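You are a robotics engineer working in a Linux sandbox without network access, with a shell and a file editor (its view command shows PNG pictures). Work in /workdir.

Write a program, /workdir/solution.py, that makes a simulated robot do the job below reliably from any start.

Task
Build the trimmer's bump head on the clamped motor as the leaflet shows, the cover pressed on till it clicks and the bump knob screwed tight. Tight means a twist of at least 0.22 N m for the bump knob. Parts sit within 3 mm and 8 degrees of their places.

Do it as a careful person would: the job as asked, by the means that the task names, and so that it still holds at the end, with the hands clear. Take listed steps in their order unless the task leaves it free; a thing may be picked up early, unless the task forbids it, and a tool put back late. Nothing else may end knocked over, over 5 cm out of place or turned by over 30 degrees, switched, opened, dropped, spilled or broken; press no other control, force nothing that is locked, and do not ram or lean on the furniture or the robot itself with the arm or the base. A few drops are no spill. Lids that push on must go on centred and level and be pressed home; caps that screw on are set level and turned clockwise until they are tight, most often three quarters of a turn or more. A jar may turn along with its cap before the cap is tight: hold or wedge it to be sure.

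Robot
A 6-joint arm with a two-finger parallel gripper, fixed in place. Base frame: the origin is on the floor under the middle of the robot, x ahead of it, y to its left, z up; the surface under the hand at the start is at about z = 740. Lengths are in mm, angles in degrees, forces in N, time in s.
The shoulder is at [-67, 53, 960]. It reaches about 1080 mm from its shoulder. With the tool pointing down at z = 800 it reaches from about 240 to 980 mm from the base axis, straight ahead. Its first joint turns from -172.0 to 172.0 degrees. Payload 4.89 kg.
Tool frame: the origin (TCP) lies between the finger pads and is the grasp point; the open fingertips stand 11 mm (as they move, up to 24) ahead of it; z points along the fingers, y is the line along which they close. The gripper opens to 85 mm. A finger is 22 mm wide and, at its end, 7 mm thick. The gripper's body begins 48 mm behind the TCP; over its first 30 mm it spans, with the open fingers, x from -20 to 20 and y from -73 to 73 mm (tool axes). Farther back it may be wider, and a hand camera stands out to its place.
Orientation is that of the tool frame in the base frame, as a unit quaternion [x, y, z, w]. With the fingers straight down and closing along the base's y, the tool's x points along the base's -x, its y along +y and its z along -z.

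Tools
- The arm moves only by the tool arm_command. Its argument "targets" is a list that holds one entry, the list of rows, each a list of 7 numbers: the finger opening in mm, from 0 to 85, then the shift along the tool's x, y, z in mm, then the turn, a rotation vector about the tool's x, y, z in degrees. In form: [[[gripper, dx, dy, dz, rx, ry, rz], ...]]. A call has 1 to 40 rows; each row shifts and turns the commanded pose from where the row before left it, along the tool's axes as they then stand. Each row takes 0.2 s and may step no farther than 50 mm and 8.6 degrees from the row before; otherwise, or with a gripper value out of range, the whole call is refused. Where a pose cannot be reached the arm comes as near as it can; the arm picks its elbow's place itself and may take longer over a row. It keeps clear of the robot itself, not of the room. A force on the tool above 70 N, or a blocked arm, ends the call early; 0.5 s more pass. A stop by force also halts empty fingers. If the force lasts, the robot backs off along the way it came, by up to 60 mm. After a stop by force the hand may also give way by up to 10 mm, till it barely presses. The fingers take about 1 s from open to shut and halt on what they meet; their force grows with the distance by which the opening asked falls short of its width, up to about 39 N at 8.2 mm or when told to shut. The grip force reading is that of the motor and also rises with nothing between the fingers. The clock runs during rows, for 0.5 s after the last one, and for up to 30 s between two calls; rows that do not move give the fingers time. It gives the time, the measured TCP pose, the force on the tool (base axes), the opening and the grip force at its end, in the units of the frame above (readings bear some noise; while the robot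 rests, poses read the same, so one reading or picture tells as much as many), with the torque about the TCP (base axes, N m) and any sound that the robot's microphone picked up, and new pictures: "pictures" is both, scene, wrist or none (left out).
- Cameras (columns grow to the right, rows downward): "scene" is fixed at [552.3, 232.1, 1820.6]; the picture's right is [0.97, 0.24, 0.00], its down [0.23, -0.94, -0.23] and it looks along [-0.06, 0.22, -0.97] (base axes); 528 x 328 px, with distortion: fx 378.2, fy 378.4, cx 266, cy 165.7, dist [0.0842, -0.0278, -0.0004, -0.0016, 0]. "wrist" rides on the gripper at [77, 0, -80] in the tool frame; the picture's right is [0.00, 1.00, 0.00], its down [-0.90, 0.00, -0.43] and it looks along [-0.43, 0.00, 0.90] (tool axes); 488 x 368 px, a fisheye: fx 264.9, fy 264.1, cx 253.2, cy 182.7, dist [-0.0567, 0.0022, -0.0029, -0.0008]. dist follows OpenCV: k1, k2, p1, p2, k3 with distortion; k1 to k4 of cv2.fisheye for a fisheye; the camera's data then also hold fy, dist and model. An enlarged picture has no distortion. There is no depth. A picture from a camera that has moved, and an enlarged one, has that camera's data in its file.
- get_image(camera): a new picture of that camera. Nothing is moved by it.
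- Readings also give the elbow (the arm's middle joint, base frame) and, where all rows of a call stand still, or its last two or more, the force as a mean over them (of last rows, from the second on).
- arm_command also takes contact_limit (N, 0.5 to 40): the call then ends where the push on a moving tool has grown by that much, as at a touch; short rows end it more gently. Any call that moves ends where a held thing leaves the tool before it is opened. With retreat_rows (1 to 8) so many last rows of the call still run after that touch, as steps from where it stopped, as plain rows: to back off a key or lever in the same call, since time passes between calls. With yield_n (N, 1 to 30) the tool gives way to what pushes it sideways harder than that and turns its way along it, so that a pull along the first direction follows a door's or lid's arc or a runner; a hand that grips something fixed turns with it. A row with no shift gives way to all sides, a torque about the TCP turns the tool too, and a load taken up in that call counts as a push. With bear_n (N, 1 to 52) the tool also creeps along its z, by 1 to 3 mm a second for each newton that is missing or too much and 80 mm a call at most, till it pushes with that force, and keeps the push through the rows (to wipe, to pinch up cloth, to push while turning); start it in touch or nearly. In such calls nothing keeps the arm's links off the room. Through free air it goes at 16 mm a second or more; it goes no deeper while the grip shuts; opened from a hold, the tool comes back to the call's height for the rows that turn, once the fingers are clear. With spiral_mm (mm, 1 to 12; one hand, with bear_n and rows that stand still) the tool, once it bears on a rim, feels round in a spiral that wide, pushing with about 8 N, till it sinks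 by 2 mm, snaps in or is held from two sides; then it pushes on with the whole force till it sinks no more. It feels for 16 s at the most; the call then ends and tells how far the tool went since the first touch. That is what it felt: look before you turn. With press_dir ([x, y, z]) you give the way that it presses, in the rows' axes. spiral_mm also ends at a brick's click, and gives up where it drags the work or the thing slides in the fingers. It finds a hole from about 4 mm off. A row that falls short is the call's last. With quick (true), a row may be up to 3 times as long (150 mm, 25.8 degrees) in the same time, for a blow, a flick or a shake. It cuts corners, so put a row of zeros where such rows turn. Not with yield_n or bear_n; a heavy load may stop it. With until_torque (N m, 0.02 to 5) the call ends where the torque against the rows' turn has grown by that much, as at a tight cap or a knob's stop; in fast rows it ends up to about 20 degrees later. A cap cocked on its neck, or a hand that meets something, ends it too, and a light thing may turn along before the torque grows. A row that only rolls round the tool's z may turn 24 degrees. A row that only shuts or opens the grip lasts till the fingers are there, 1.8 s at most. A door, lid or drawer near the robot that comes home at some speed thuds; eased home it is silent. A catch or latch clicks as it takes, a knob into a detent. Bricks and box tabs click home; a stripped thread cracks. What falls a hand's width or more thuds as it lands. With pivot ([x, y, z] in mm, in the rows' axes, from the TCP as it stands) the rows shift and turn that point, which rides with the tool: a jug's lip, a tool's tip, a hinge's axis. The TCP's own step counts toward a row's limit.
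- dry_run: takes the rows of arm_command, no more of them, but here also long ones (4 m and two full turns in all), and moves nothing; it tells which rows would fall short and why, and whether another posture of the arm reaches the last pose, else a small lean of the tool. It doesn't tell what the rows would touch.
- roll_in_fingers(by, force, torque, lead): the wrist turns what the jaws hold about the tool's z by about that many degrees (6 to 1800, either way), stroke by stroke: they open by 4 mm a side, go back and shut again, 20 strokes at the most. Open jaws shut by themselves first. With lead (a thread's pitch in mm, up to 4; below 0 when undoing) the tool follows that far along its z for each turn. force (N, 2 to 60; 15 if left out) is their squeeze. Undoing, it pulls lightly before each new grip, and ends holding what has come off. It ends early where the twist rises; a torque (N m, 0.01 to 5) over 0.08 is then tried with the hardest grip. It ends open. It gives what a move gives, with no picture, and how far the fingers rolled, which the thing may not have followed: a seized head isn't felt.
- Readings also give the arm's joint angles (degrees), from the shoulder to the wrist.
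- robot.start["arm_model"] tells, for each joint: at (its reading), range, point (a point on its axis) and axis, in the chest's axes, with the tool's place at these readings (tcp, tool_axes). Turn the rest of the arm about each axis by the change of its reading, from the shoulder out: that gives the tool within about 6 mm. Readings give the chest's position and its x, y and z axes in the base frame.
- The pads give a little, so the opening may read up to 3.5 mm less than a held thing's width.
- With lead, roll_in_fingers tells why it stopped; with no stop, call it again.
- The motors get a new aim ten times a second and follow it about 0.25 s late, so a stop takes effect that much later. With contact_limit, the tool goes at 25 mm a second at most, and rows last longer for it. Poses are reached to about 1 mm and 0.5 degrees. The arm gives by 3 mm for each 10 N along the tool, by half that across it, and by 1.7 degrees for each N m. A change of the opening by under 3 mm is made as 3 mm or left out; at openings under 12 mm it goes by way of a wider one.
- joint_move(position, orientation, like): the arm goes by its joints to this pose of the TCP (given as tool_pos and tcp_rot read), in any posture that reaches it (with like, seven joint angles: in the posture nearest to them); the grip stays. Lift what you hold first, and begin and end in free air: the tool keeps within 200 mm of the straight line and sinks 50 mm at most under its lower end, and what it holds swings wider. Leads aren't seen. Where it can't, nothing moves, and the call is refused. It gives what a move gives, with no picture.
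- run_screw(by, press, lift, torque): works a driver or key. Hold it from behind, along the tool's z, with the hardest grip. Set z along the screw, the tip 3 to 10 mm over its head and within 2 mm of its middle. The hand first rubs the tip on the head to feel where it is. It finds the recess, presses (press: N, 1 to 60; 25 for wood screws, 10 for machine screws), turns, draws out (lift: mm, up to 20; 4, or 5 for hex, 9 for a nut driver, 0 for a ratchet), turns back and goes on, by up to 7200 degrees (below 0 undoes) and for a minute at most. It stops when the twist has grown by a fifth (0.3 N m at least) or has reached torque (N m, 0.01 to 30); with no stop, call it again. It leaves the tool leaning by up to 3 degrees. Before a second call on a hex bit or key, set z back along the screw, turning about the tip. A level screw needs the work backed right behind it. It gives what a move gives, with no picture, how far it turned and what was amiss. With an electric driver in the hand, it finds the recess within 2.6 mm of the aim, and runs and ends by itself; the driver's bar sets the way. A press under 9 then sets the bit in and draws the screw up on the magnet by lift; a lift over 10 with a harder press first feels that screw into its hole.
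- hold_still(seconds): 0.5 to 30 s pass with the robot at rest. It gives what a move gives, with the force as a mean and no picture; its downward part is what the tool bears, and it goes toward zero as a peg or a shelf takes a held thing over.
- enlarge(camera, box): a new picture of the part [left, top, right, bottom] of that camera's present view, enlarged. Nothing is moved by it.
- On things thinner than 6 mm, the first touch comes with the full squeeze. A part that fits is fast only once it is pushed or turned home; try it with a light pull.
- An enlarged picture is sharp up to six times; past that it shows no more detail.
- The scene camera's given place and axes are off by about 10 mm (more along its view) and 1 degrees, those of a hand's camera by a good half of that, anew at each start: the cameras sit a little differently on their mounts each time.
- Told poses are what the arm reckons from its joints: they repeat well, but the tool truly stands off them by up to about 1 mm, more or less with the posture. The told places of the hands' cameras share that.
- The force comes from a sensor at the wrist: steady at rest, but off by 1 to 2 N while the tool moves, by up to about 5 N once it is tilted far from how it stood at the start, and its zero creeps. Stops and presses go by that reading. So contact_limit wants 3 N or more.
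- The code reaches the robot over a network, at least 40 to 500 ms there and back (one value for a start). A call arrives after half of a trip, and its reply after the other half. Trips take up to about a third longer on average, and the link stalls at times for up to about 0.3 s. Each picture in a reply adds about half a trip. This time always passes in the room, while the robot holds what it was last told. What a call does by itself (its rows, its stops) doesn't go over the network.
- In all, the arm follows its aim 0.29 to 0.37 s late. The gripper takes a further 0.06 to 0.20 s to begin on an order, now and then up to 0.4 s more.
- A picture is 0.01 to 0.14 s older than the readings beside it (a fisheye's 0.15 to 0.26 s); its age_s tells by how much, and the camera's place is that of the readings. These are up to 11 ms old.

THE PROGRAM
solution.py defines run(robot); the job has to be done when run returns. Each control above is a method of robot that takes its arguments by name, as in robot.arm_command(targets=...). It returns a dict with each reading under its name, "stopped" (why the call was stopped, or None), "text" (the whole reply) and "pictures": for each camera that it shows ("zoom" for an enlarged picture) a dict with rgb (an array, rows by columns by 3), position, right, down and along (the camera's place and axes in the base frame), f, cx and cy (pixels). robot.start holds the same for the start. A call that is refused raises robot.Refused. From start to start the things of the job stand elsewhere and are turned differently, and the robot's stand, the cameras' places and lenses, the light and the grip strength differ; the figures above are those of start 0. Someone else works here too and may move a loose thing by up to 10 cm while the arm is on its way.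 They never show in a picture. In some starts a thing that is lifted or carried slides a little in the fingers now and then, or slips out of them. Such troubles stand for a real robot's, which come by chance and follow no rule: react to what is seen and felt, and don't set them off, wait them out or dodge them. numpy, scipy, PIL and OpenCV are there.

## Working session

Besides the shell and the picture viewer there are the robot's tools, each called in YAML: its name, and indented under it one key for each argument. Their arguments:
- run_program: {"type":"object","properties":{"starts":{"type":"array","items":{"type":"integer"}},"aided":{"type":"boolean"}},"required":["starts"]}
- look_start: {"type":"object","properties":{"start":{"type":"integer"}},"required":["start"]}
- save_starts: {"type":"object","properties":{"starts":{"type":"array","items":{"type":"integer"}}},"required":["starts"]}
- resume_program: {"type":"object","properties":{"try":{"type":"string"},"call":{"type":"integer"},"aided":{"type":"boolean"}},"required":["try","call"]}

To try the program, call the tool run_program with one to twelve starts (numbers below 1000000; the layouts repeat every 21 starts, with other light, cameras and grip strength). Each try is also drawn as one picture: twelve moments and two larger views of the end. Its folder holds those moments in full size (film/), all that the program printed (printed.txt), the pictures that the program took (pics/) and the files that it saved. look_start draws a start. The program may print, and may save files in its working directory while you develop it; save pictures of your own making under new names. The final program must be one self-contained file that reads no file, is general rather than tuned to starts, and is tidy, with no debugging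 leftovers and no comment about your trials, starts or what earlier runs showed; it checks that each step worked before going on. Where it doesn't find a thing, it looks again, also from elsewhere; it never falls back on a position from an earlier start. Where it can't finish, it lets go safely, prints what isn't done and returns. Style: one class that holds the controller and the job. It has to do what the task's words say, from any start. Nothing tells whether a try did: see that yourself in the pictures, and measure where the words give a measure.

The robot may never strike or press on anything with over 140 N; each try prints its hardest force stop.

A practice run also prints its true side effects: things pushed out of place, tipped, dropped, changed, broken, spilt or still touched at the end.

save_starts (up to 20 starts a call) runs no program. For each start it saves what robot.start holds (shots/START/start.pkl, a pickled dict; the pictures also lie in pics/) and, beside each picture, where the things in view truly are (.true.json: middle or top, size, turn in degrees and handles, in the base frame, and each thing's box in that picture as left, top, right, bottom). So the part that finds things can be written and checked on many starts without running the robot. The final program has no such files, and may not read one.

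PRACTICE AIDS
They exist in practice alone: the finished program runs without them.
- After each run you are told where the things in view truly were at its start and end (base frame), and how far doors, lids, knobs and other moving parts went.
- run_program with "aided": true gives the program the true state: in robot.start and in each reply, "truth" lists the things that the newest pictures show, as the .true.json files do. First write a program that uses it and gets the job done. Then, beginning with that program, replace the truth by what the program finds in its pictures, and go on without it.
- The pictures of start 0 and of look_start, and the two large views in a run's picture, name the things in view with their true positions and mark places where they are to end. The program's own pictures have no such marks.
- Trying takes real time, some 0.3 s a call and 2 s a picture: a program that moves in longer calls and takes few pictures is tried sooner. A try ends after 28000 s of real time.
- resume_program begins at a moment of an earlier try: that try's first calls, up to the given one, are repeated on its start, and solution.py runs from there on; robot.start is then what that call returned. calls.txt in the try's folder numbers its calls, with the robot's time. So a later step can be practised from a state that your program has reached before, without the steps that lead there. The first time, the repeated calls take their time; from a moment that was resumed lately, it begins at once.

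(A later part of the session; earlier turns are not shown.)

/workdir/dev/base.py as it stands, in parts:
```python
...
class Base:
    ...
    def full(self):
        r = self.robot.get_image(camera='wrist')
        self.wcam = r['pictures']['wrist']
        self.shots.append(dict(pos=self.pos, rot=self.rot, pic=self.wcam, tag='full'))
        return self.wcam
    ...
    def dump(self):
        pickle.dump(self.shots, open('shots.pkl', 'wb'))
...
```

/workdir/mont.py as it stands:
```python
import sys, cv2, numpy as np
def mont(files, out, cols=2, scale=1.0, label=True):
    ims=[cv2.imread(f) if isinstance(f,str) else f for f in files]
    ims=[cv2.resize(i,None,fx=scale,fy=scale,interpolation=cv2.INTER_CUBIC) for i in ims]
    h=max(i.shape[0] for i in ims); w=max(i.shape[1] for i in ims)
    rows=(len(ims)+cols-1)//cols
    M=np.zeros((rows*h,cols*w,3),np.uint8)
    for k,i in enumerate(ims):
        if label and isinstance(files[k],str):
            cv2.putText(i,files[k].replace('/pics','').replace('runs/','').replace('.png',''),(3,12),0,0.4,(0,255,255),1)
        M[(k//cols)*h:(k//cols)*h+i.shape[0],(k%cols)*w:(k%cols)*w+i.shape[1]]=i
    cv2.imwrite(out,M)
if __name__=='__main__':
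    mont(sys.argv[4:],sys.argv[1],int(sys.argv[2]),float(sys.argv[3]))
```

```bash
cd /workdir; cat > dev/mfit.py <<'EOF'
import numpy as np, pickle, cv2
from scipy.spatial.transform import Rotation as Rot
from scipy.optimize import least_squares
def cam(pic,d):
    A=np.array([pic['right'],pic['down'],pic['along']]).T
    u,_,vt=np.linalg.svd(A); A=u@vt
    return pic['position']+A@d[:3], A@Rot.from_rotvec(np.radians(d[3:6])).as_matrix()
def proj(pic,d,P):
    p,A=cam(pic,d); q=(P-p)@A
    k=1+(d[6] if len(d)>6 else 0)
    return np.c_[pic['cx']+k*pic['f']*q[:,0]/q[:,2], pic['cy']+k*pic['f']*q[:,1]/q[:,2]]
def samples(sh,eye):
    P,T,I=[],[],[]
    for r,z,n,*a in sh.get('rings',[]):
        t=np.linspace(0,2*np.pi,n,endpoint=False) if not a else np.radians(np.linspace(a[0],a[1],n))
        P.append(np.c_[r*np.cos(t),r*np.sin(t),0*t+z]); T.append(np.c_[-np.sin(t),np.cos(t),0*t])
    lines=list(sh.get('lines',[]))
    for r,z0,z1,n in sh.get('limbs',[]):
        a=np.arctan2(eye[1],eye[0]); b=np.arccos(min(1,r/max(np.hypot(*eye[:2]),1e-6)))
        for s in (-1,1):
            c=r*np.cos(a+s*b),r*np.sin(a+s*b); lines.append(((*c,z0),(*c,z1),n))
    for p,q,n in lines:
        p,q=np.array(p,float),np.array(q,float); t=(np.arange(n)+1)[:,None]/(n+1)
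        P.append(p+t*(q-p)); T.append(np.tile((q-p)/np.linalg.norm(q-p),(n,1)))
    I=np.concatenate([np.full(len(p),i) for i,p in enumerate(P)])
    return np.vstack(P),np.vstack(T),I
def visible(sh,P,eye):
    D=eye-P; D/=np.linalg.norm(D,axis=1)[:,None]
    Q=P[:,None]+D[:,None]*np.r_[np.arange(0.6,10,0.6),np.arange(10,130,1.5)][None,:,None]
    x,y,z=Q[...,0],Q[...,1],Q[...,2]; r=np.hypot(x,y); hit=np.zeros(x.shape,bool); e=0.12
    for r0,r1,z0,z1 in sh.get('tubes',[]): hit|=(r>r0+e)&(r<r1-e)&(z>z0)&(z<z1-e)
    for x0,x1,y0,y1,z0,z1 in sh.get('boxes',[]): hit|=(x>x0+e)&(x<x1-e)&(y>y0+e)&(y<y1-e)&(z>z0)&(z<z1-e)
    return ~hit.any(1)
def match(img,uv,tan,reach):
    nrm=np.c_[-tan[:,1],tan[:,0]]
    s=np.arange(-reach-2,reach+2.01,0.5)
    prof=0
    for a in (-3,-1.5,0,1.5,3):
        g=(uv+a*tan)[:,None]+s[None,:,None]*nrm[:,None]
        prof=prof+cv2.remap(img,g[...,0].astype(np.float32),g[...,1].astype(np.float32),cv2.INTER_LINEAR,borderMode=cv2.BORDER_REPLICATE)/5
    G=np.linalg.norm(prof[:,4:]-prof[:,:-4],axis=2)/2; s=s[2:-2]
    pk=(G[:,1:-1]>=G[:,:-2])&(G[:,1:-1]>G[:,2:])
    sc=np.sqrt(G[:,1:-1])*pk*np.exp(-0.5*(s[1:-1]/(0.7*reach))**2)
    k=sc.argmax(1)+1; i=np.arange(len(k))
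    a,b,c=G[i,k-1],G[i,k],G[i,k+1]
    off=s[k]+0.5*np.clip(0.5*(a-c)/np.minimum(a-2*b+c,-1e-6),-1,1)
    return uv+off[:,None]*nrm,nrm,b*(sc.max(1)>0)
def fit(items,x0,free,reaches=(12,8,5,3,2),prior={},verbose=True,out=None,scale=1.0):
    """items: list of (pic, shape_fn, pose_fn, cam_fn); x0: dict"""
    x=dict(x0)
    imgs=[cv2.GaussianBlur(it[0]['rgb'].astype(np.float32),(0,0),0.7) for it in items]
    def world(it,x):
        pic,shf,pf,cf=it; d=cf(x); t,R=pf(x); eye=(cam(pic,d)[0]-t)@R; sh=shf(x)
        P,T,I=samples(sh,eye)
        return sh,P,I,eye,proj(pic,d,P@R.T+t),proj(pic,d,(P+0.1*T)@R.T+t)
    for reach in reaches:
        obs=[]
        for it,img in zip(items,imgs):
            sh,P,I,eye,uv,uv2=world(it,x); tan=uv2-uv; tan/=np.linalg.norm(tan,axis=1)[:,None]+1e-9
            ok=visible(sh,P,eye)&(uv>4).all(1)&(uv<np.array(img.shape[1::-1])-4).all(1)
            m,n,g=match(img,uv,tan,reach); ok&=g>1.5
            obs.append((ok,m[ok],n[ok],np.minimum(1,g[ok]/8),I[ok]))
        def res(v,raw=False):
            y=dict(x); y.update(zip(free,v)); r=[]
            for it,(ok,m,n,w,I) in zip(items,obs):
                r.append(((world(it,y)[4][ok]-m)*n).sum(1)*(1 if raw else w))
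            if raw: return r
            return np.concatenate(r+[[(y[k]-a)/b for k,(a,b) in prior.items()]])
        s=least_squares(res,[x[k] for k in free],loss='cauchy',f_scale=max(0.4,reach/6),x_scale='jac',max_nfev=15)
        x.update(zip(free,s.x))
    rr=res(s.x,True)
    if verbose:
        print({k:round(float(x[k]),3) for k in free}); print('med res',[round(float(np.median(abs(r))),2) if len(r) else None for r in rr])
    if out:
        ims=[]
        for it in items:
            sh,P,I,eye,uv,_=world(it,x); ok=visible(sh,P,eye)
            im=it[0]['rgb'][...,::-1].astype(np.float32); im=(255*(im/255)**0.7).astype(np.uint8)
            im=cv2.resize(im,None,fx=scale,fy=scale,interpolation=cv2.INTER_CUBIC)
            for p in uv[ok]: cv2.circle(im,tuple(int(v) for v in np.clip((p+0.5)*scale*16-8,-1e5,1e5)),12,(0,255,0),-1,cv2.LINE_AA,4)
            ims.append(im)
        import sys; sys.path.insert(0,'/workdir'); from mont import mont
        mont(ims,out,max(1,min(len(ims),int(1900/ims[0].shape[1]))),1.0)
    return x
def rect(a,b,z,n,m): return [((-a,-b,z),(a,-b,z),n),((-a,b,z),(a,b,z),n),((-a,-b,z),(-a,b,z),m),((a,-b,z),(a,b,z),m)]
def pose(pre=''):
    return lambda x:(np.array([x[pre+'X'],x[pre+'Y'],x[pre+'Z']]),Rot.from_euler('z',x[pre+'yaw'],degrees=True).as_matrix())
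camf=lambda x:np.array([x['d%d'%i] for i in range(7)])
EOF
cat > dev/fit1.py <<'EOF'
from mfit import *
S=pickle.load(open('runs/005_start0/shots.pkl','rb'))
def motor(x):
    return dict(lines=rect(x['L'],x['W'],x['zp'],40,30)+rect(x['kx'],x['ky'],x['kz'],8,6),
      rings=[(x['rt'],x['zt'],30),(x['rs'],x['zs'],30)],limbs=[(x['rs'],x['kz']+3,x['zs']-1,20),(x['rth'],x['zs']+2,x['zt']-2,12)],
      tubes=[(-1,37,0,42),(-1,30,0,48),(-1,x['rs'],0,x['zs']),(-1,x['rth'],0,x['zt']-1.5)],boxes=[(-x['kx'],x['kx'],-x['ky'],x['ky'],0,x['kz']),(-13,13,0,150,14,40)])
x=dict(d0=-0.44,d1=2.8,d2=-1.44,d3=0.22,d4=-0.06,d5=0.4,d6=0,X=654.7,Y=441.2,Z=740,yaw=-45.5,L=70.5,W=50,zp=3,zt=114.7,rt=3,rs=4.8,zs=95,rth=4,kx=7,ky=5.2,kz=57)
items=[(s['pic'],motor,pose(),camf) for s in S]
x=fit(items[::2],x,['d0','d1','d2','d3','d4','d5','X','Y','yaw','L','W','zp'],reaches=(6,4,2))
x=fit(items,x,['d0','d1','d2','d3','d4','d5','X','Y','yaw','L','W','zp','zt','rt','rs','zs','rth','kx','ky','kz'],reaches=(8,5,3,2),out='v/a.png',scale=0.64)
pickle.dump(x,open('dev/x1.pkl','wb'))
EOF
PYTHONPATH=dev python3 dev/fit1.py
```

```text
Traceback (most recent call last):
  File "/workdir/dev/fit1.py", line 1, in <module>
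    from mfit import *
  File "/workdir/dev/mfit.py", line 1, in <module>
    import numpy as np, pickle, cv2
ModuleNotFoundError: No module named 'cv2'
```

View /workdir/v/a.png

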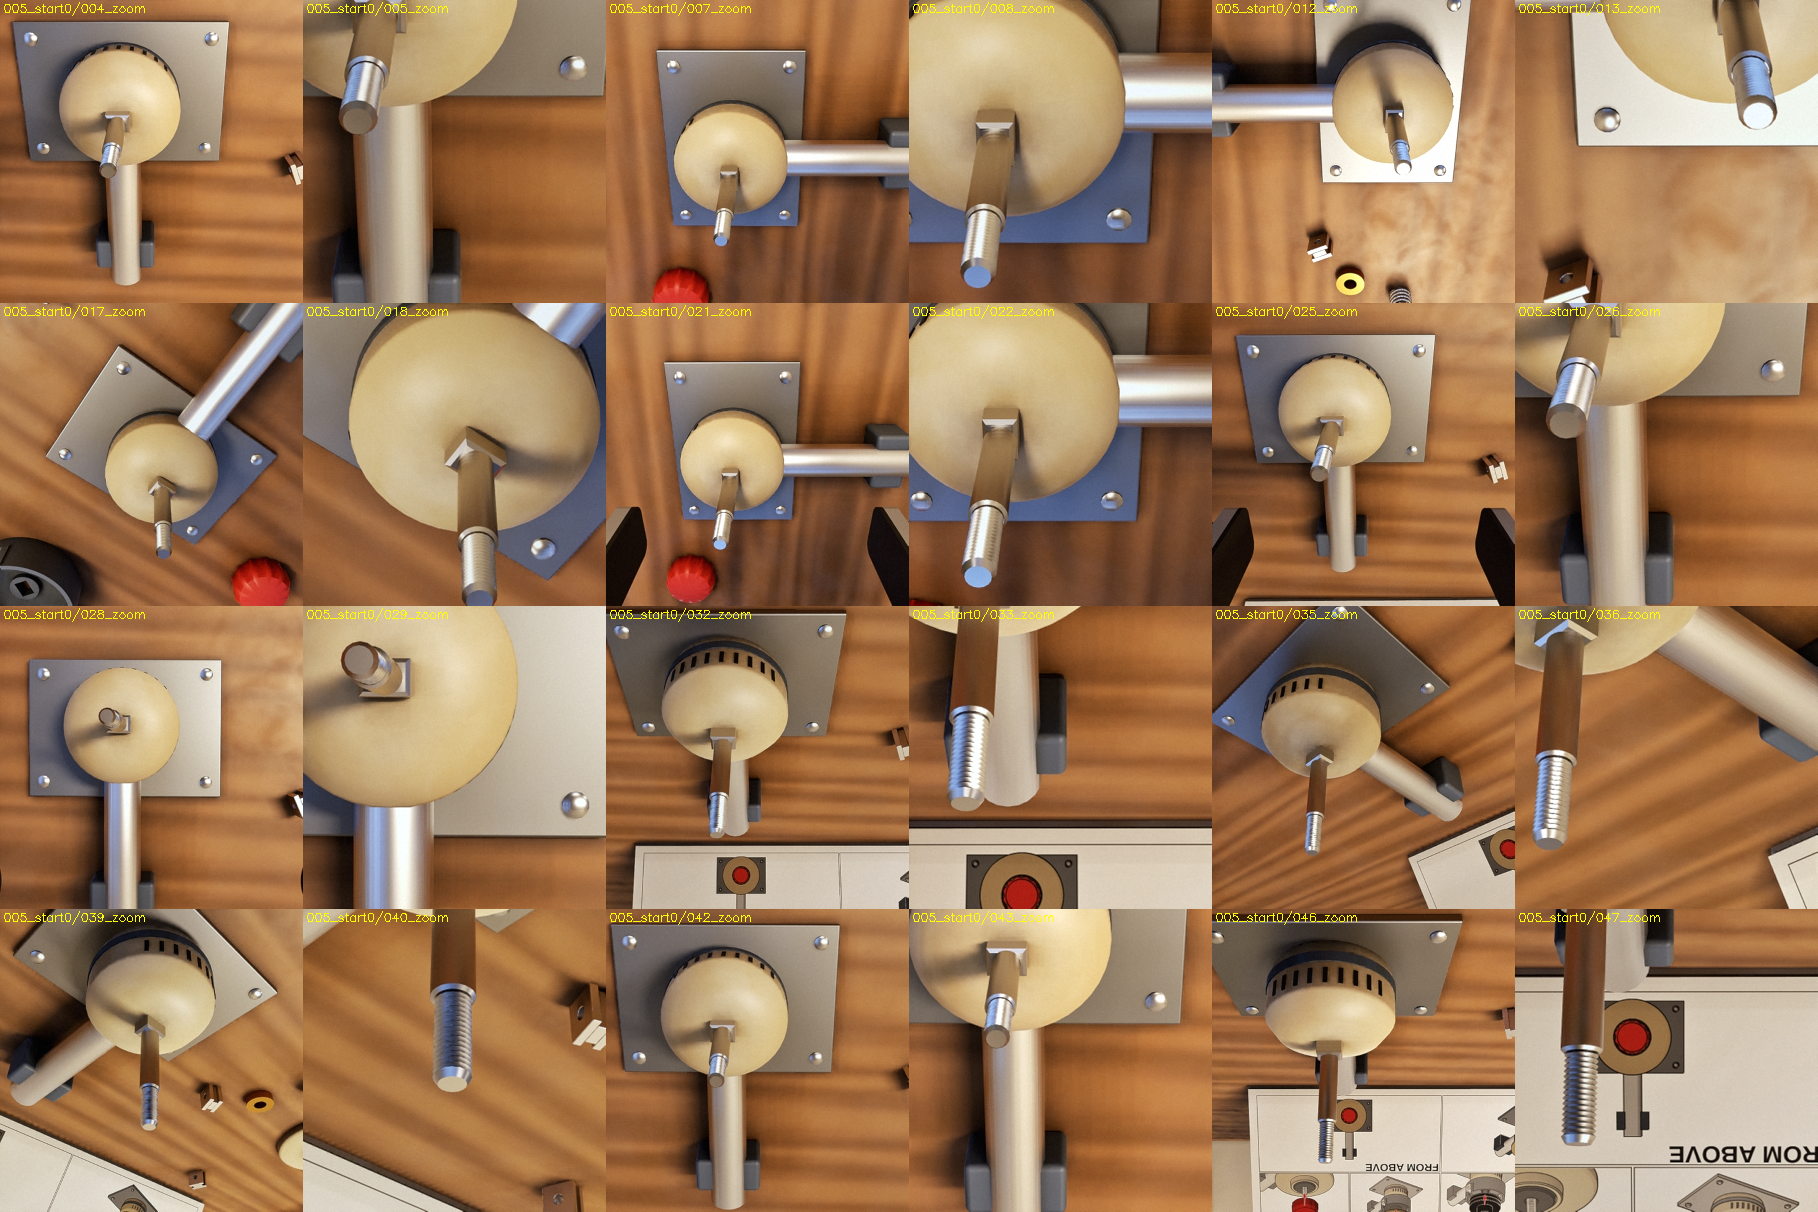

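```bash
cd /workdir; time python3 dev/fit1.py
```

```text
{'d0': 0.066, 'd1': 4.017, 'd2': 2.592, 'd3': 0.35, 'd4': -0.133, 'd5': 0.14, 'X': 654.638, 'Y': 442.281, 'yaw': -45.056, 'L': 69.199, 'W': 49.168, 'zp': 4.716}
med res [0.42, 0.37, 0.49, 0.51, 0.37, 0.34, 0.46, 0.91, 0.58, 0.45, 0.38, 0.89]
{'d0': 0.252, 'd1': 4.187, 'd2': 1.223, 'd3': 0.424, 'd4': -0.175, 'd5': 0.383, 'X': 654.647, 'Y': 442.141, 'yaw': -45.239, 'L': 69.714, 'W': 49.617, 'zp': 3.699, 'zt': 114.837, 'rt': 3.952, 'rs': 4.964, 'zs': 94.649, 'rth': 3.924, 'kx': 7.023, 'ky': 5.284, 'kz': 56.693}
med res [0.3, 0.52, 0.21, 0.45, 0.33, 0.46, 0.59, 1.37, 0.33, 0.35, 0.34, 0.42, 0.7, 0.43, 0.76, 1.14, 0.44, 0.91, 0.42, 0.54, 0.35, 0.18, 1.18, 1.81]
real	0m10.231s
user	0m15.862s
sys	0m0.176s
```

View /workdir/v/a.png

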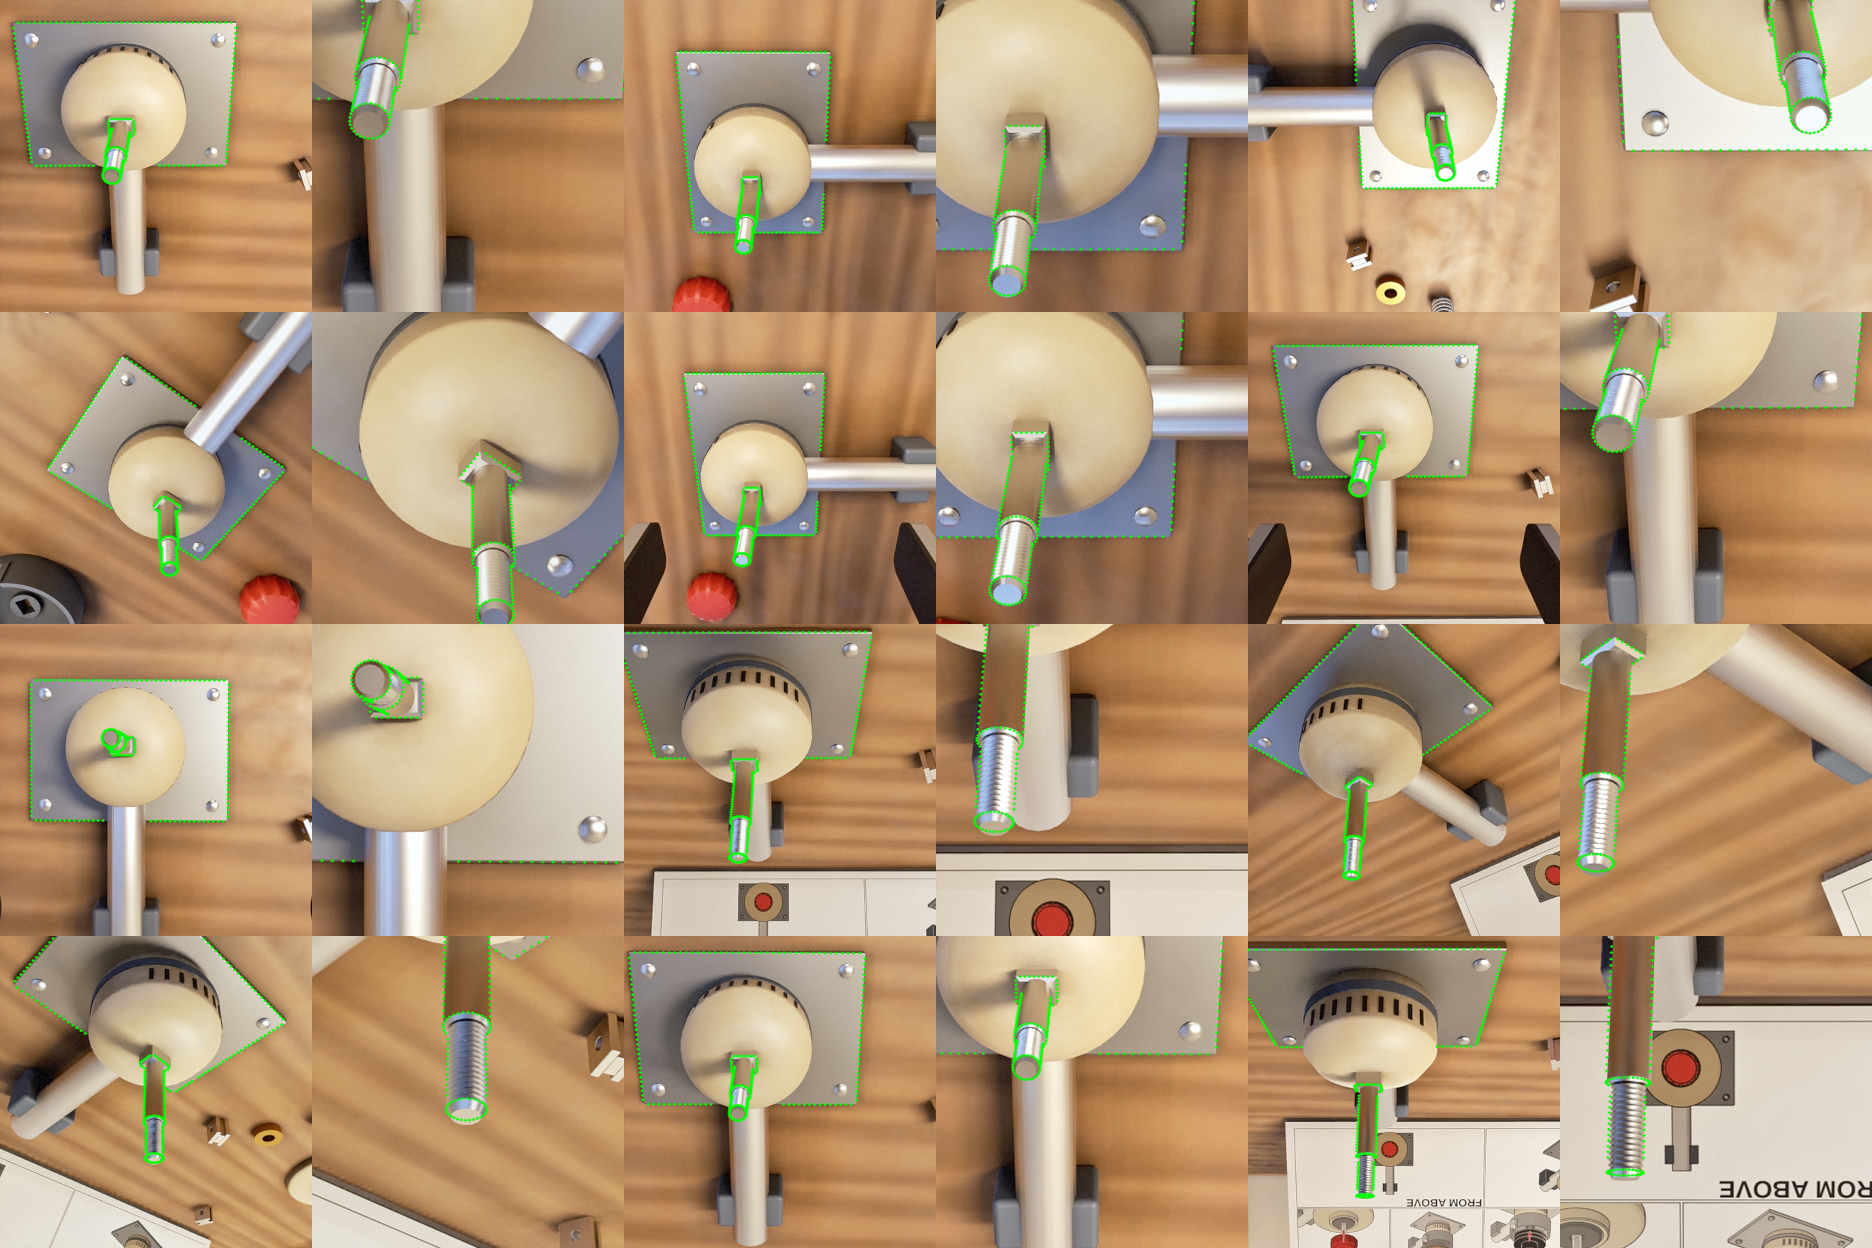

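```bash
cd /workdir; sed -i 's/max_nfev=15/max_nfev=40/' dev/mfit.py; cat > dev/fit2.py <<'EOF'
from mfit import *
S=pickle.load(open('runs/005_start0/shots.pkl','rb'))+[s for s in pickle.load(open('runs/004_start0/shots.pkl','rb')) if s['tag']=='motor']
def motor(x):
    return dict(lines=rect(x['L'],x['W'],x['zp'],40,30)+rect(x['kx'],x['ky'],x['kz'],8,6),
      rings=[(x['rt'],x['zt'],30),(x['rf'],x['zf'],30),(x['rs'],x['zs'],30)],limbs=[(x['rs'],x['kz']+3,x['zs']-1,20),(x['rth'],x['zs']+2,x['zt']-2,12)],
      tubes=[(-1,37,0,42),(-1,30,0,48),(-1,x['rs'],0,x['zs']),(-1,x['rth'],0,x['zt']),(-1,x['rf'],0,x['zf'])],boxes=[(-x['kx'],x['kx'],-x['ky'],x['ky'],0,x['kz']),(-13,13,0,150,14,40)])
x=pickle.load(open('dev/x1.pkl','rb')); x.update(rf=2.8,zf=116.3)
items=[(s['pic'],motor,pose(),camf) for s in S]
x=fit(items,x,['d0','d1','d2','d3','d4','d5','X','Y','yaw','L','W','zp','zt','rt','rs','zs','rth','kx','ky','kz','rf','zf'],reaches=(5,4,3,3,2,2))
pickle.dump(x,open('dev/x2.pkl','wb'))
x=fit(items,x,['d0','d1','d2','d3','d4','d5','d6','X','Y','yaw','L','W','zp','zt','rt','rs','zs','rth','kx','ky','kz','rf','zf'],reaches=(3,3,2,2))
x=pickle.load(open('dev/x2.pkl','rb'))
for it in items:
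    fit([it],x,['X','Y','yaw'],reaches=(4,2))
EOF
time python3 dev/fit2.py
```

```text
{'d0': 0.121, 'd1': 4.297, 'd2': 1.134, 'd3': 0.442, 'd4': -0.149, 'd5': 0.251, 'X': 654.696, 'Y': 442.175, 'yaw': -45.075, 'L': 69.681, 'W': 49.61, 'zp': 3.697, 'zt': 114.916, 'rt': 3.959, 'rs': 4.973, 'zs': 94.724, 'rth': 3.913, 'kx': 7.042, 'ky': 5.284, 'kz': 56.789, 'rf': 2.959, 'zf': 116.555}
med res [0.33, 0.73, 0.31, 0.5, 0.36, 0.42, 0.63, 1.34, 0.36, 0.39, 0.4, 0.51, 0.69, 0.79, 0.73, 1.09, 0.39, 0.74, 0.35, 0.31, 0.37, 0.13, 1.23, 1.78, 0.24, 0.31, 0.76, 1.45, 0.89, 0.37]
{'d0': 0.218, 'd1': 4.275, 'd2': -0.368, 'd3': 0.428, 'd4': -0.172, 'd5': 0.26, 'd6': 0.009, 'X': 654.689, 'Y': 442.217, 'yaw': -45.106, 'L': 69.369, 'W': 49.383, 'zp': 4.128, 'zt': 114.901, 'rt': 3.962, 'rs': 4.964, 'zs': 94.698, 'rth': 3.91, 'kx': 7.024, 'ky': 5.275, 'kz': 56.837, 'rf': 2.96, 'zf': 116.519}
med res [0.33, 0.69, 0.24, 0.52, 0.37, 0.38, 0.54, 1.36, 0.31, 0.33, 0.44, 0.6, 0.68, 0.88, 0.81, 1.18, 0.41, 0.81, 0.41, 0.34, 0.4, 0.2, 1.07, 1.88, 0.23, 0.38, 0.7, 1.45, 0.86, 0.34]
{'X': 654.822, 'Y': 442.113, 'yaw': -45.131}
med res [0.17]
{'X': 654.848, 'Y': 442.146, 'yaw': -45.001}
med res [0.15]
{'X': 654.662, 'Y': 442.037, 'yaw': -45.134}
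med res [0.18]
{'X': 654.797, 'Y': 442.069, 'yaw': -45.018}
med res [0.27]
{'X': 654.741, 'Y': 442.239, 'yaw': -45.277}
med res [0.21]
{'X': 654.669, 'Y': 442.19, 'yaw': -45.32}
med res [0.33]
{'X': 654.457, 'Y': 441.926, 'yaw': -45.073}
med res [0.25]
{'X': 654.469, 'Y': 442.094, 'yaw': -44.634}
med res [0.2]
{'X': 654.561, 'Y': 442.274, 'yaw': -45.178}
med res [0.17]
{'X': 654.55, 'Y': 442.385, 'yaw': -45.189}
med res [0.19]
{'X': 654.73, 'Y': 442.0, 'yaw': -45.131}
med res [0.19]
{'X': 654.754, 'Y': 442.091, 'yaw': -45.022}
med res [0.22]
{'X': 654.745, 'Y': 441.745, 'yaw': -45.187}
med res [0.34]
{'X': 654.825, 'Y': 442.145, 'yaw': -44.599}
med res [0.22]
{'X': 654.306, 'Y': 442.154, 'yaw': -45.29}
med res [0.3]
{'X': 654.376, 'Y': 442.119, 'yaw': -47.349}
med res [0.23]
{'X': 654.813, 'Y': 442.282, 'yaw': -45.096}
med res [0.24]
{'X': 654.82, 'Y': 442.293, 'yaw': -45.137}
med res [0.23]
{'X': 654.61, 'Y': 442.16, 'yaw': -45.175}
med res [0.31]
{'X': 654.647, 'Y': 442.185, 'yaw': -44.45}
med res [0.3]
{'X': 654.567, 'Y': 442.013, 'yaw': -45.137}
med res [0.23]
{'X': 654.695, 'Y': 442.148, 'yaw': -45.092}
med res [0.13]
{'X': 653.877, 'Y': 442.082, 'yaw': -45.327}
med res [0.51]
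{'X': 654.696, 'Y': 442.175, 'yaw': -45.07}
med res [1.78]
{'X': 654.658, 'Y': 442.185, 'yaw': -45.001}
med res [0.15]
{'X': 654.694, 'Y': 442.183, 'yaw': -44.76}
med res [0.25]
{'X': 654.535, 'Y': 442.238, 'yaw': -45.134}
med res [0.28]
{'X': 655.086, 'Y': 442.443, 'yaw': -45.161}
med res [0.28]
{'X': 654.665, 'Y': 442.433, 'yaw': -45.118}
med res [0.27]
{'X': 654.729, 'Y': 442.154, 'yaw': -44.649}
med res [0.32]
real	0m24.784s
user	0m32.076s
sys	0m0.214s
```

```bash
cd /workdir; cat > dev/fit3.py <<'EOF'
from mfit import *
import sys
S=pickle.load(open('runs/003_start0/shots.pkl','rb'))+pickle.load(open('runs/004_start0/shots.pkl','rb'))
c=pickle.load(open('dev/x2.pkl','rb')); c={k:v for k,v in c.items() if k[0]=='d'}
def go(tags,shape,x,free,out,reaches=(12,8,5,3,2),idx=None):
    x=dict(c,Z=740,**x); items=[(s['pic'],shape,pose(),camf) for s in S if s['tag'] in tags]
    if idx: items=[items[i] for i in idx]
    x=fit(items,x,['X','Y']+(['yaw'] if 'yaw' in free else []),reaches=(10,5),verbose=False)
    return fit(items,x,['X','Y']+free,reaches=reaches,out=out,scale=1.0)
def housing(x):
    L=[]
    for s in (-1,1):
        for t in (-1,1):
            L+=[((s*x['c0'],t*x['sw'],x['h']),(s*x['c1'],t*x['sw'],x['h']),5),((s*x['c1'],t*x['sw'],x['h']),(s*x['c1'],t*x['cw'],x['h']),6),((s*x['c0'],t*x['sw'],x['h']),(s*x['c0'],t*(x['cw']-2),x['h']),5),((s*x['c1'],t*x['sw'],x['h']),(s*x['c1'],t*x['sw'],x['sz']),10),((s*x['c0'],t*x['sw'],x['h']),(s*x['c0'],t*x['sw'],x['sz']),10)]
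        L+=[((s*x['c1'],-x['sw'],x['sz']),(s*x['c1'],x['sw'],x['sz']),8)]
    return dict(rings=[(r,x['h'],40,a+20,a+160) for r in (x['ro'],x['ri']) for a in (0,180)]+[(x['rb'],0,80),(x['rh'],x['zh'],40)],lines=L+rect(x['hx'],x['hy'],x['zh'],10,8),
      tubes=[(-1,x['rb'],0,3),(x['ri'],x['ro'],0,x['sz']),(-1,x['rh'],0,x['zh'])],boxes=[])
def housing2(x):
    d=housing(x); 
    for a in np.radians(np.r_[12:169:4,192:349:4]):
        r=(x['ro']+x['ri'])/2; d['boxes'].append((r*np.cos(a)-1.6,r*np.cos(a)+1.6,r*np.sin(a)-1.6,r*np.sin(a)+1.6,0,x['h']))
    return d
def eyelet(x):
    a,b,c_,w,h=x['a'],x['b'],x['c'],x['w'],x['h']; L=[]; B=[(-b,b,-w,w,0,h)]
    for s in (-1,1):
        L+=[((s*a,-c_,h),(s*a,c_,h),14),((s*b,-c_,h),(s*b,-w,h),3),((s*b,c_,h),(s*b,w,h),3),((-b,s*w,h),(b,s*w,h),5),((s*a,-c_,0),(s*a,c_,0),8)]
        for t in (-1,1): L+=[((s*a,t*c_,h),(s*b,t*c_,h),4),((s*a,t*c_,h),(s*a,t*c_,0),10),((s*a,t*c_,0),(s*b,t*c_,0),3)]
        B.append((min(s*a,s*b),max(s*a,s*b),-c_,c_,0,h))
    return dict(lines=L,boxes=B)
collar=lambda x:dict(rings=[(x['ro'],x['h'],60),(x['ri'],x['h'],40),(x['ro'],0,60),(x['ri'],0,40)],tubes=[(x['ri'],x['ro'],0,x['h'])])
cover=lambda x:dict(rings=[(x['ro'],x['z1'],90),(x['ro'],0,90),(x['rn'],x['h'],60),(x['ri'],x['h'],60),(x['rn'],x['z2'],60)],limbs=[(x['rn'],x['z2'],x['h'],6)],tubes=[(x['ri'],x['ro'],0,x['z1']),(x['ri'],x['rn'],0,x['h'])])
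spool=lambda x:dict(rings=[(x['ro'],x['z1'],90),(x['ro'],0,90),(x['rn'],x['h']-0.8,60),(x['ri'],x['h'],30)],limbs=[(x['rn'],x['z1'],x['h'],16)],tubes=[(x['ri'],x['ro'],0,x['z1']),(x['ri'],x['rn'],0,x['h']-0.8)])
knob=lambda x:dict(rings=[(x['rt'],x['h'],60),(x['ro'],x['z1'],60),(x['ro'],0,60)],tubes=[(-1,x['rt'],0,x['h']),(-1,x['ro'],0,x['z1'])])
spring=lambda x:dict(rings=[(x['ro'],x['h'],60),(x['ri'],x['h'],60),(x['ro'],0.8,60)],limbs=[(x['ro'],1,x['h'],16)],tubes=[(x['ri'],x['ro'],0,x['h'])])
go(['spool housing'],housing2,dict(X=518,Y=340,yaw=101,h=36,ro=46.5,ri=43,rb=46.5,rh=12.5,zh=9,hx=7.5,hy=5.7,c0=43,c1=46.5,sw=5.8,cw=13,sz=15),'yaw h ro ri rb rh zh hx hy c0 c1 sw sz'.split(),'v/h.png')
go(['line eyelet'],eyelet,dict(X=601,Y=570,yaw=-22,a=5.8,b=2.4,c=8.4,w=5.4,h=17),'yaw a b c w h'.split(),'v/e.png')
go(['thrust collar'],collar,dict(X=557,Y=581,yaw=0,ro=11.5,ri=5.3,h=8),'ro ri h'.split(),'v/c.png')
go(['housing cover'],cover,dict(X=468,Y=658,yaw=0,ro=52,ri=19,rn=23,h=19,z1=6,z2=8),'ro ri h rn z1 z2'.split(),'v/v.png')
go(['spool'],spool,dict(X=889,Y=241,yaw=0,ro=36.5,ri=5.3,rn=17,h=46,z1=22),'ro ri h rn z1'.split(),'v/s.png')
go(['bump knob'],knob,dict(X=718,Y=309,yaw=0,ro=22,rt=19,h=25,z1=18),'ro rt h z1'.split(),'v/k.png')
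go(['coil spring'],spring,dict(X=512,Y=564,yaw=0,ro=9.7,ri=8,h=21),'ro ri h'.split(),'v/p.png')
ims=[cv2.imread('v/%s.png'%k) for k in 'hevcksp']
ims=[i[:,j*488:(j+1)*488][k*488:(k+1)*488] for i in ims for k in range(i.shape[0]//488) for j in range(i.shape[1]//488)]
ims=[i for i in ims if i.any()]
from mont import mont
mont(ims,'v/a.png',5,0.78)
EOF
time python3 dev/fit3.py
```

```text
{'X': 519.095, 'Y': 339.81, 'yaw': 101.368, 'h': 35.567, 'ro': 47.463, 'ri': 44.035, 'rb': 47.661, 'rh': 12.491, 'zh': 8.607, 'hx': 7.449, 'hy': 5.679, 'c0': 43.708, 'c1': 46.978, 'sw': 6.217, 'sz': 11.531}
med res [0.38, 0.42, 0.3, 0.57]
{'X': 602.332, 'Y': 570.354, 'yaw': -22.131, 'a': 5.983, 'b': 2.472, 'c': 8.495, 'w': 5.399, 'h': 15.994}
med res [0.79, 0.35, 0.62, 0.39]
{'X': 557.47, 'Y': 581.249, 'ro': 11.99, 'ri': 5.529, 'h': 7.975}
med res [0.05]
{'X': 468.765, 'Y': 657.951, 'ro': 52.586, 'ri': 20.393, 'h': 18.477, 'rn': 24.014, 'z1': 6.256, 'z2': 7.662}
med res [0.44, 0.56, 0.07]
{'X': 890.031, 'Y': 240.953, 'ro': 38.093, 'ri': 5.545, 'h': 45.617, 'rn': 19.039, 'z1': 21.38}
med res [0.51, 0.36]
{'X': 717.308, 'Y': 309.095, 'ro': 21.833, 'rt': 19.577, 'h': 23.96, 'z1': 18.095}
med res [0.48, 0.97, 1.0]
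{'X': 512.013, 'Y': 563.815, 'ro': 9.349, 'ri': 8.062, 'h': 20.784}
med res [0.87, 1.0]
real	0m5.811s
user	0m8.044s
sys	0m0.096s
```

View /workdir/v/a.png

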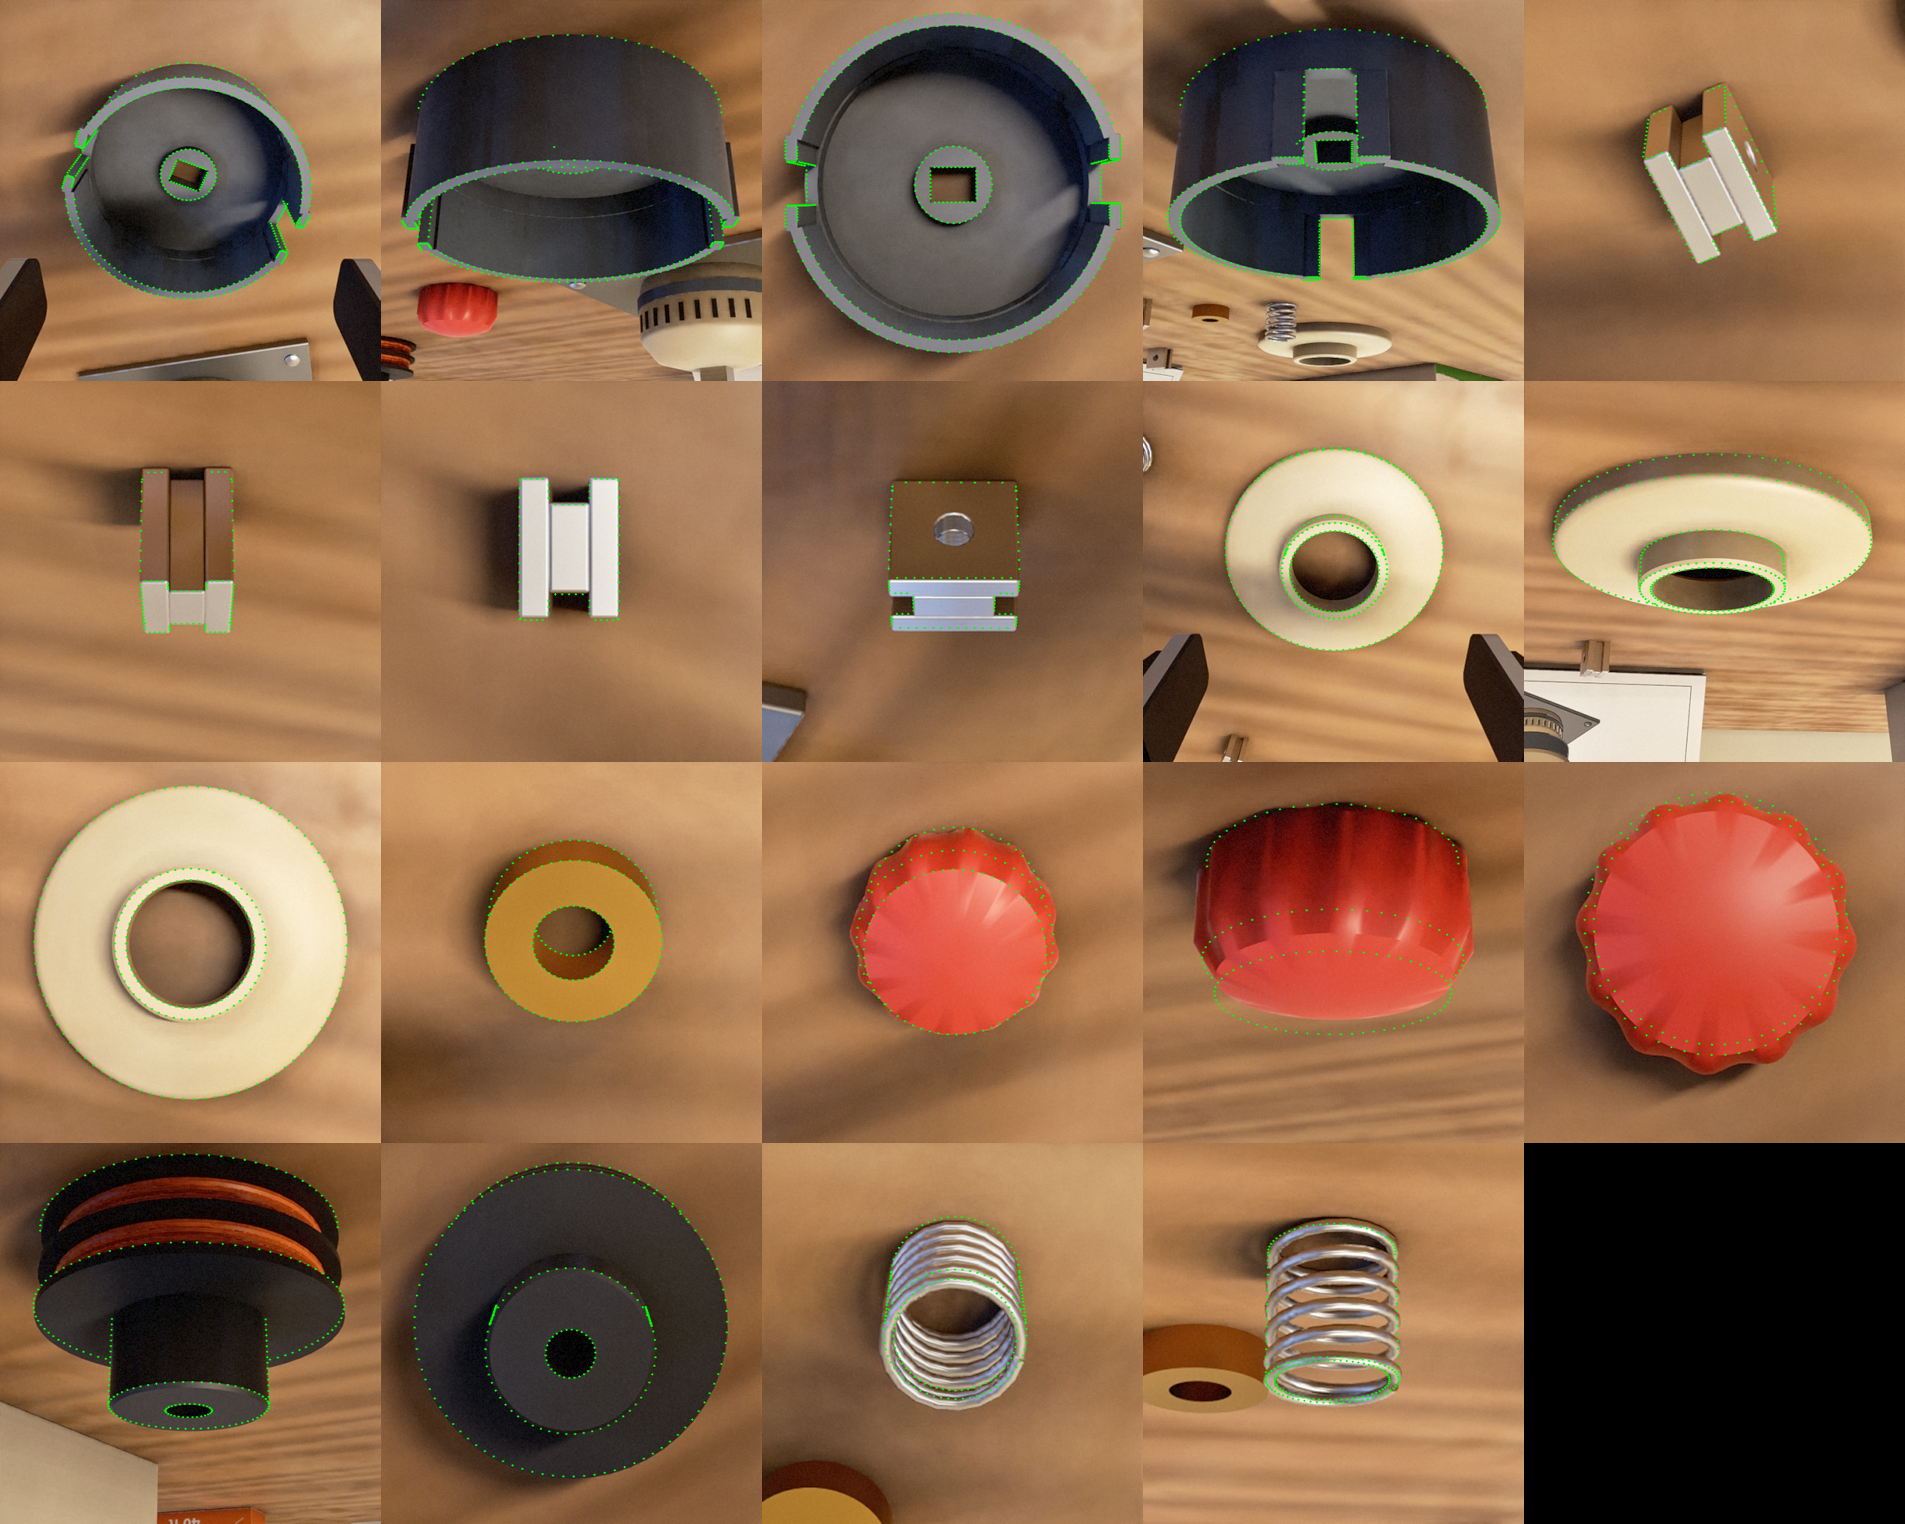

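```bash
cd /workdir; cat > dev/fit4.py <<'EOF'
exec(open('dev/fit3.py').read().split("go(['spool housing']")[0])
def knob(x):
    t=np.radians(np.arange(0,361,5)); r=x['ro']+x['am']*np.cos(12*t); L=[]
    for z in (x['z1'],0):
        p=np.c_[r*np.cos(t),r*np.sin(t),0*t+z]; L+=[(p[i],p[i+1],1) for i in range(72)]
    return dict(rings=[(x['rt'],x['h'],60)],lines=L,tubes=[(-1,x['rt'],0,x['h']),(-1,x['ro']-x['am'],0,x['z1'])])
for yaw in (0,):
    go(['bump knob'],knob,dict(X=718.7,Y=309,yaw=yaw,ro=22,am=0.8,rt=19.6,h=22,z1=16),'yaw ro am rt h z1'.split(),'v/k.png')
spring=lambda x:dict(rings=[(x['ro'],x['h'],60),(x['ri'],x['h'],60),(x['ro'],0.8,60)],limbs=[(x['ro'],1,x['h'],16)],tubes=[(x['ri'],x['ro'],0,x['h'])])
go(['coil spring'],spring,dict(X=512.6,Y=564.3,yaw=0,ro=9.7,ri=8,h=21.3),'ro ri h'.split(),'v/p.png',reaches=(5,4,3))
from mont import mont
mont(['v/k.png','v/p.png'],'v/a.png',1,1.2)
EOF
time python3 dev/fit4.py
```

```text
{'X': 718.806, 'Y': 309.724, 'yaw': -3.9, 'ro': 22.281, 'am': 0.133, 'rt': 20.026, 'h': 20.473, 'z1': 14.872}
med res [0.39, 0.96, 0.22]
{'X': 512.586, 'Y': 564.477, 'ro': 9.469, 'ri': 8.011, 'h': 21.172}
med res [1.03, 1.22]
real	0m4.832s
user	0m4.840s
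sys	0m0.108s
```

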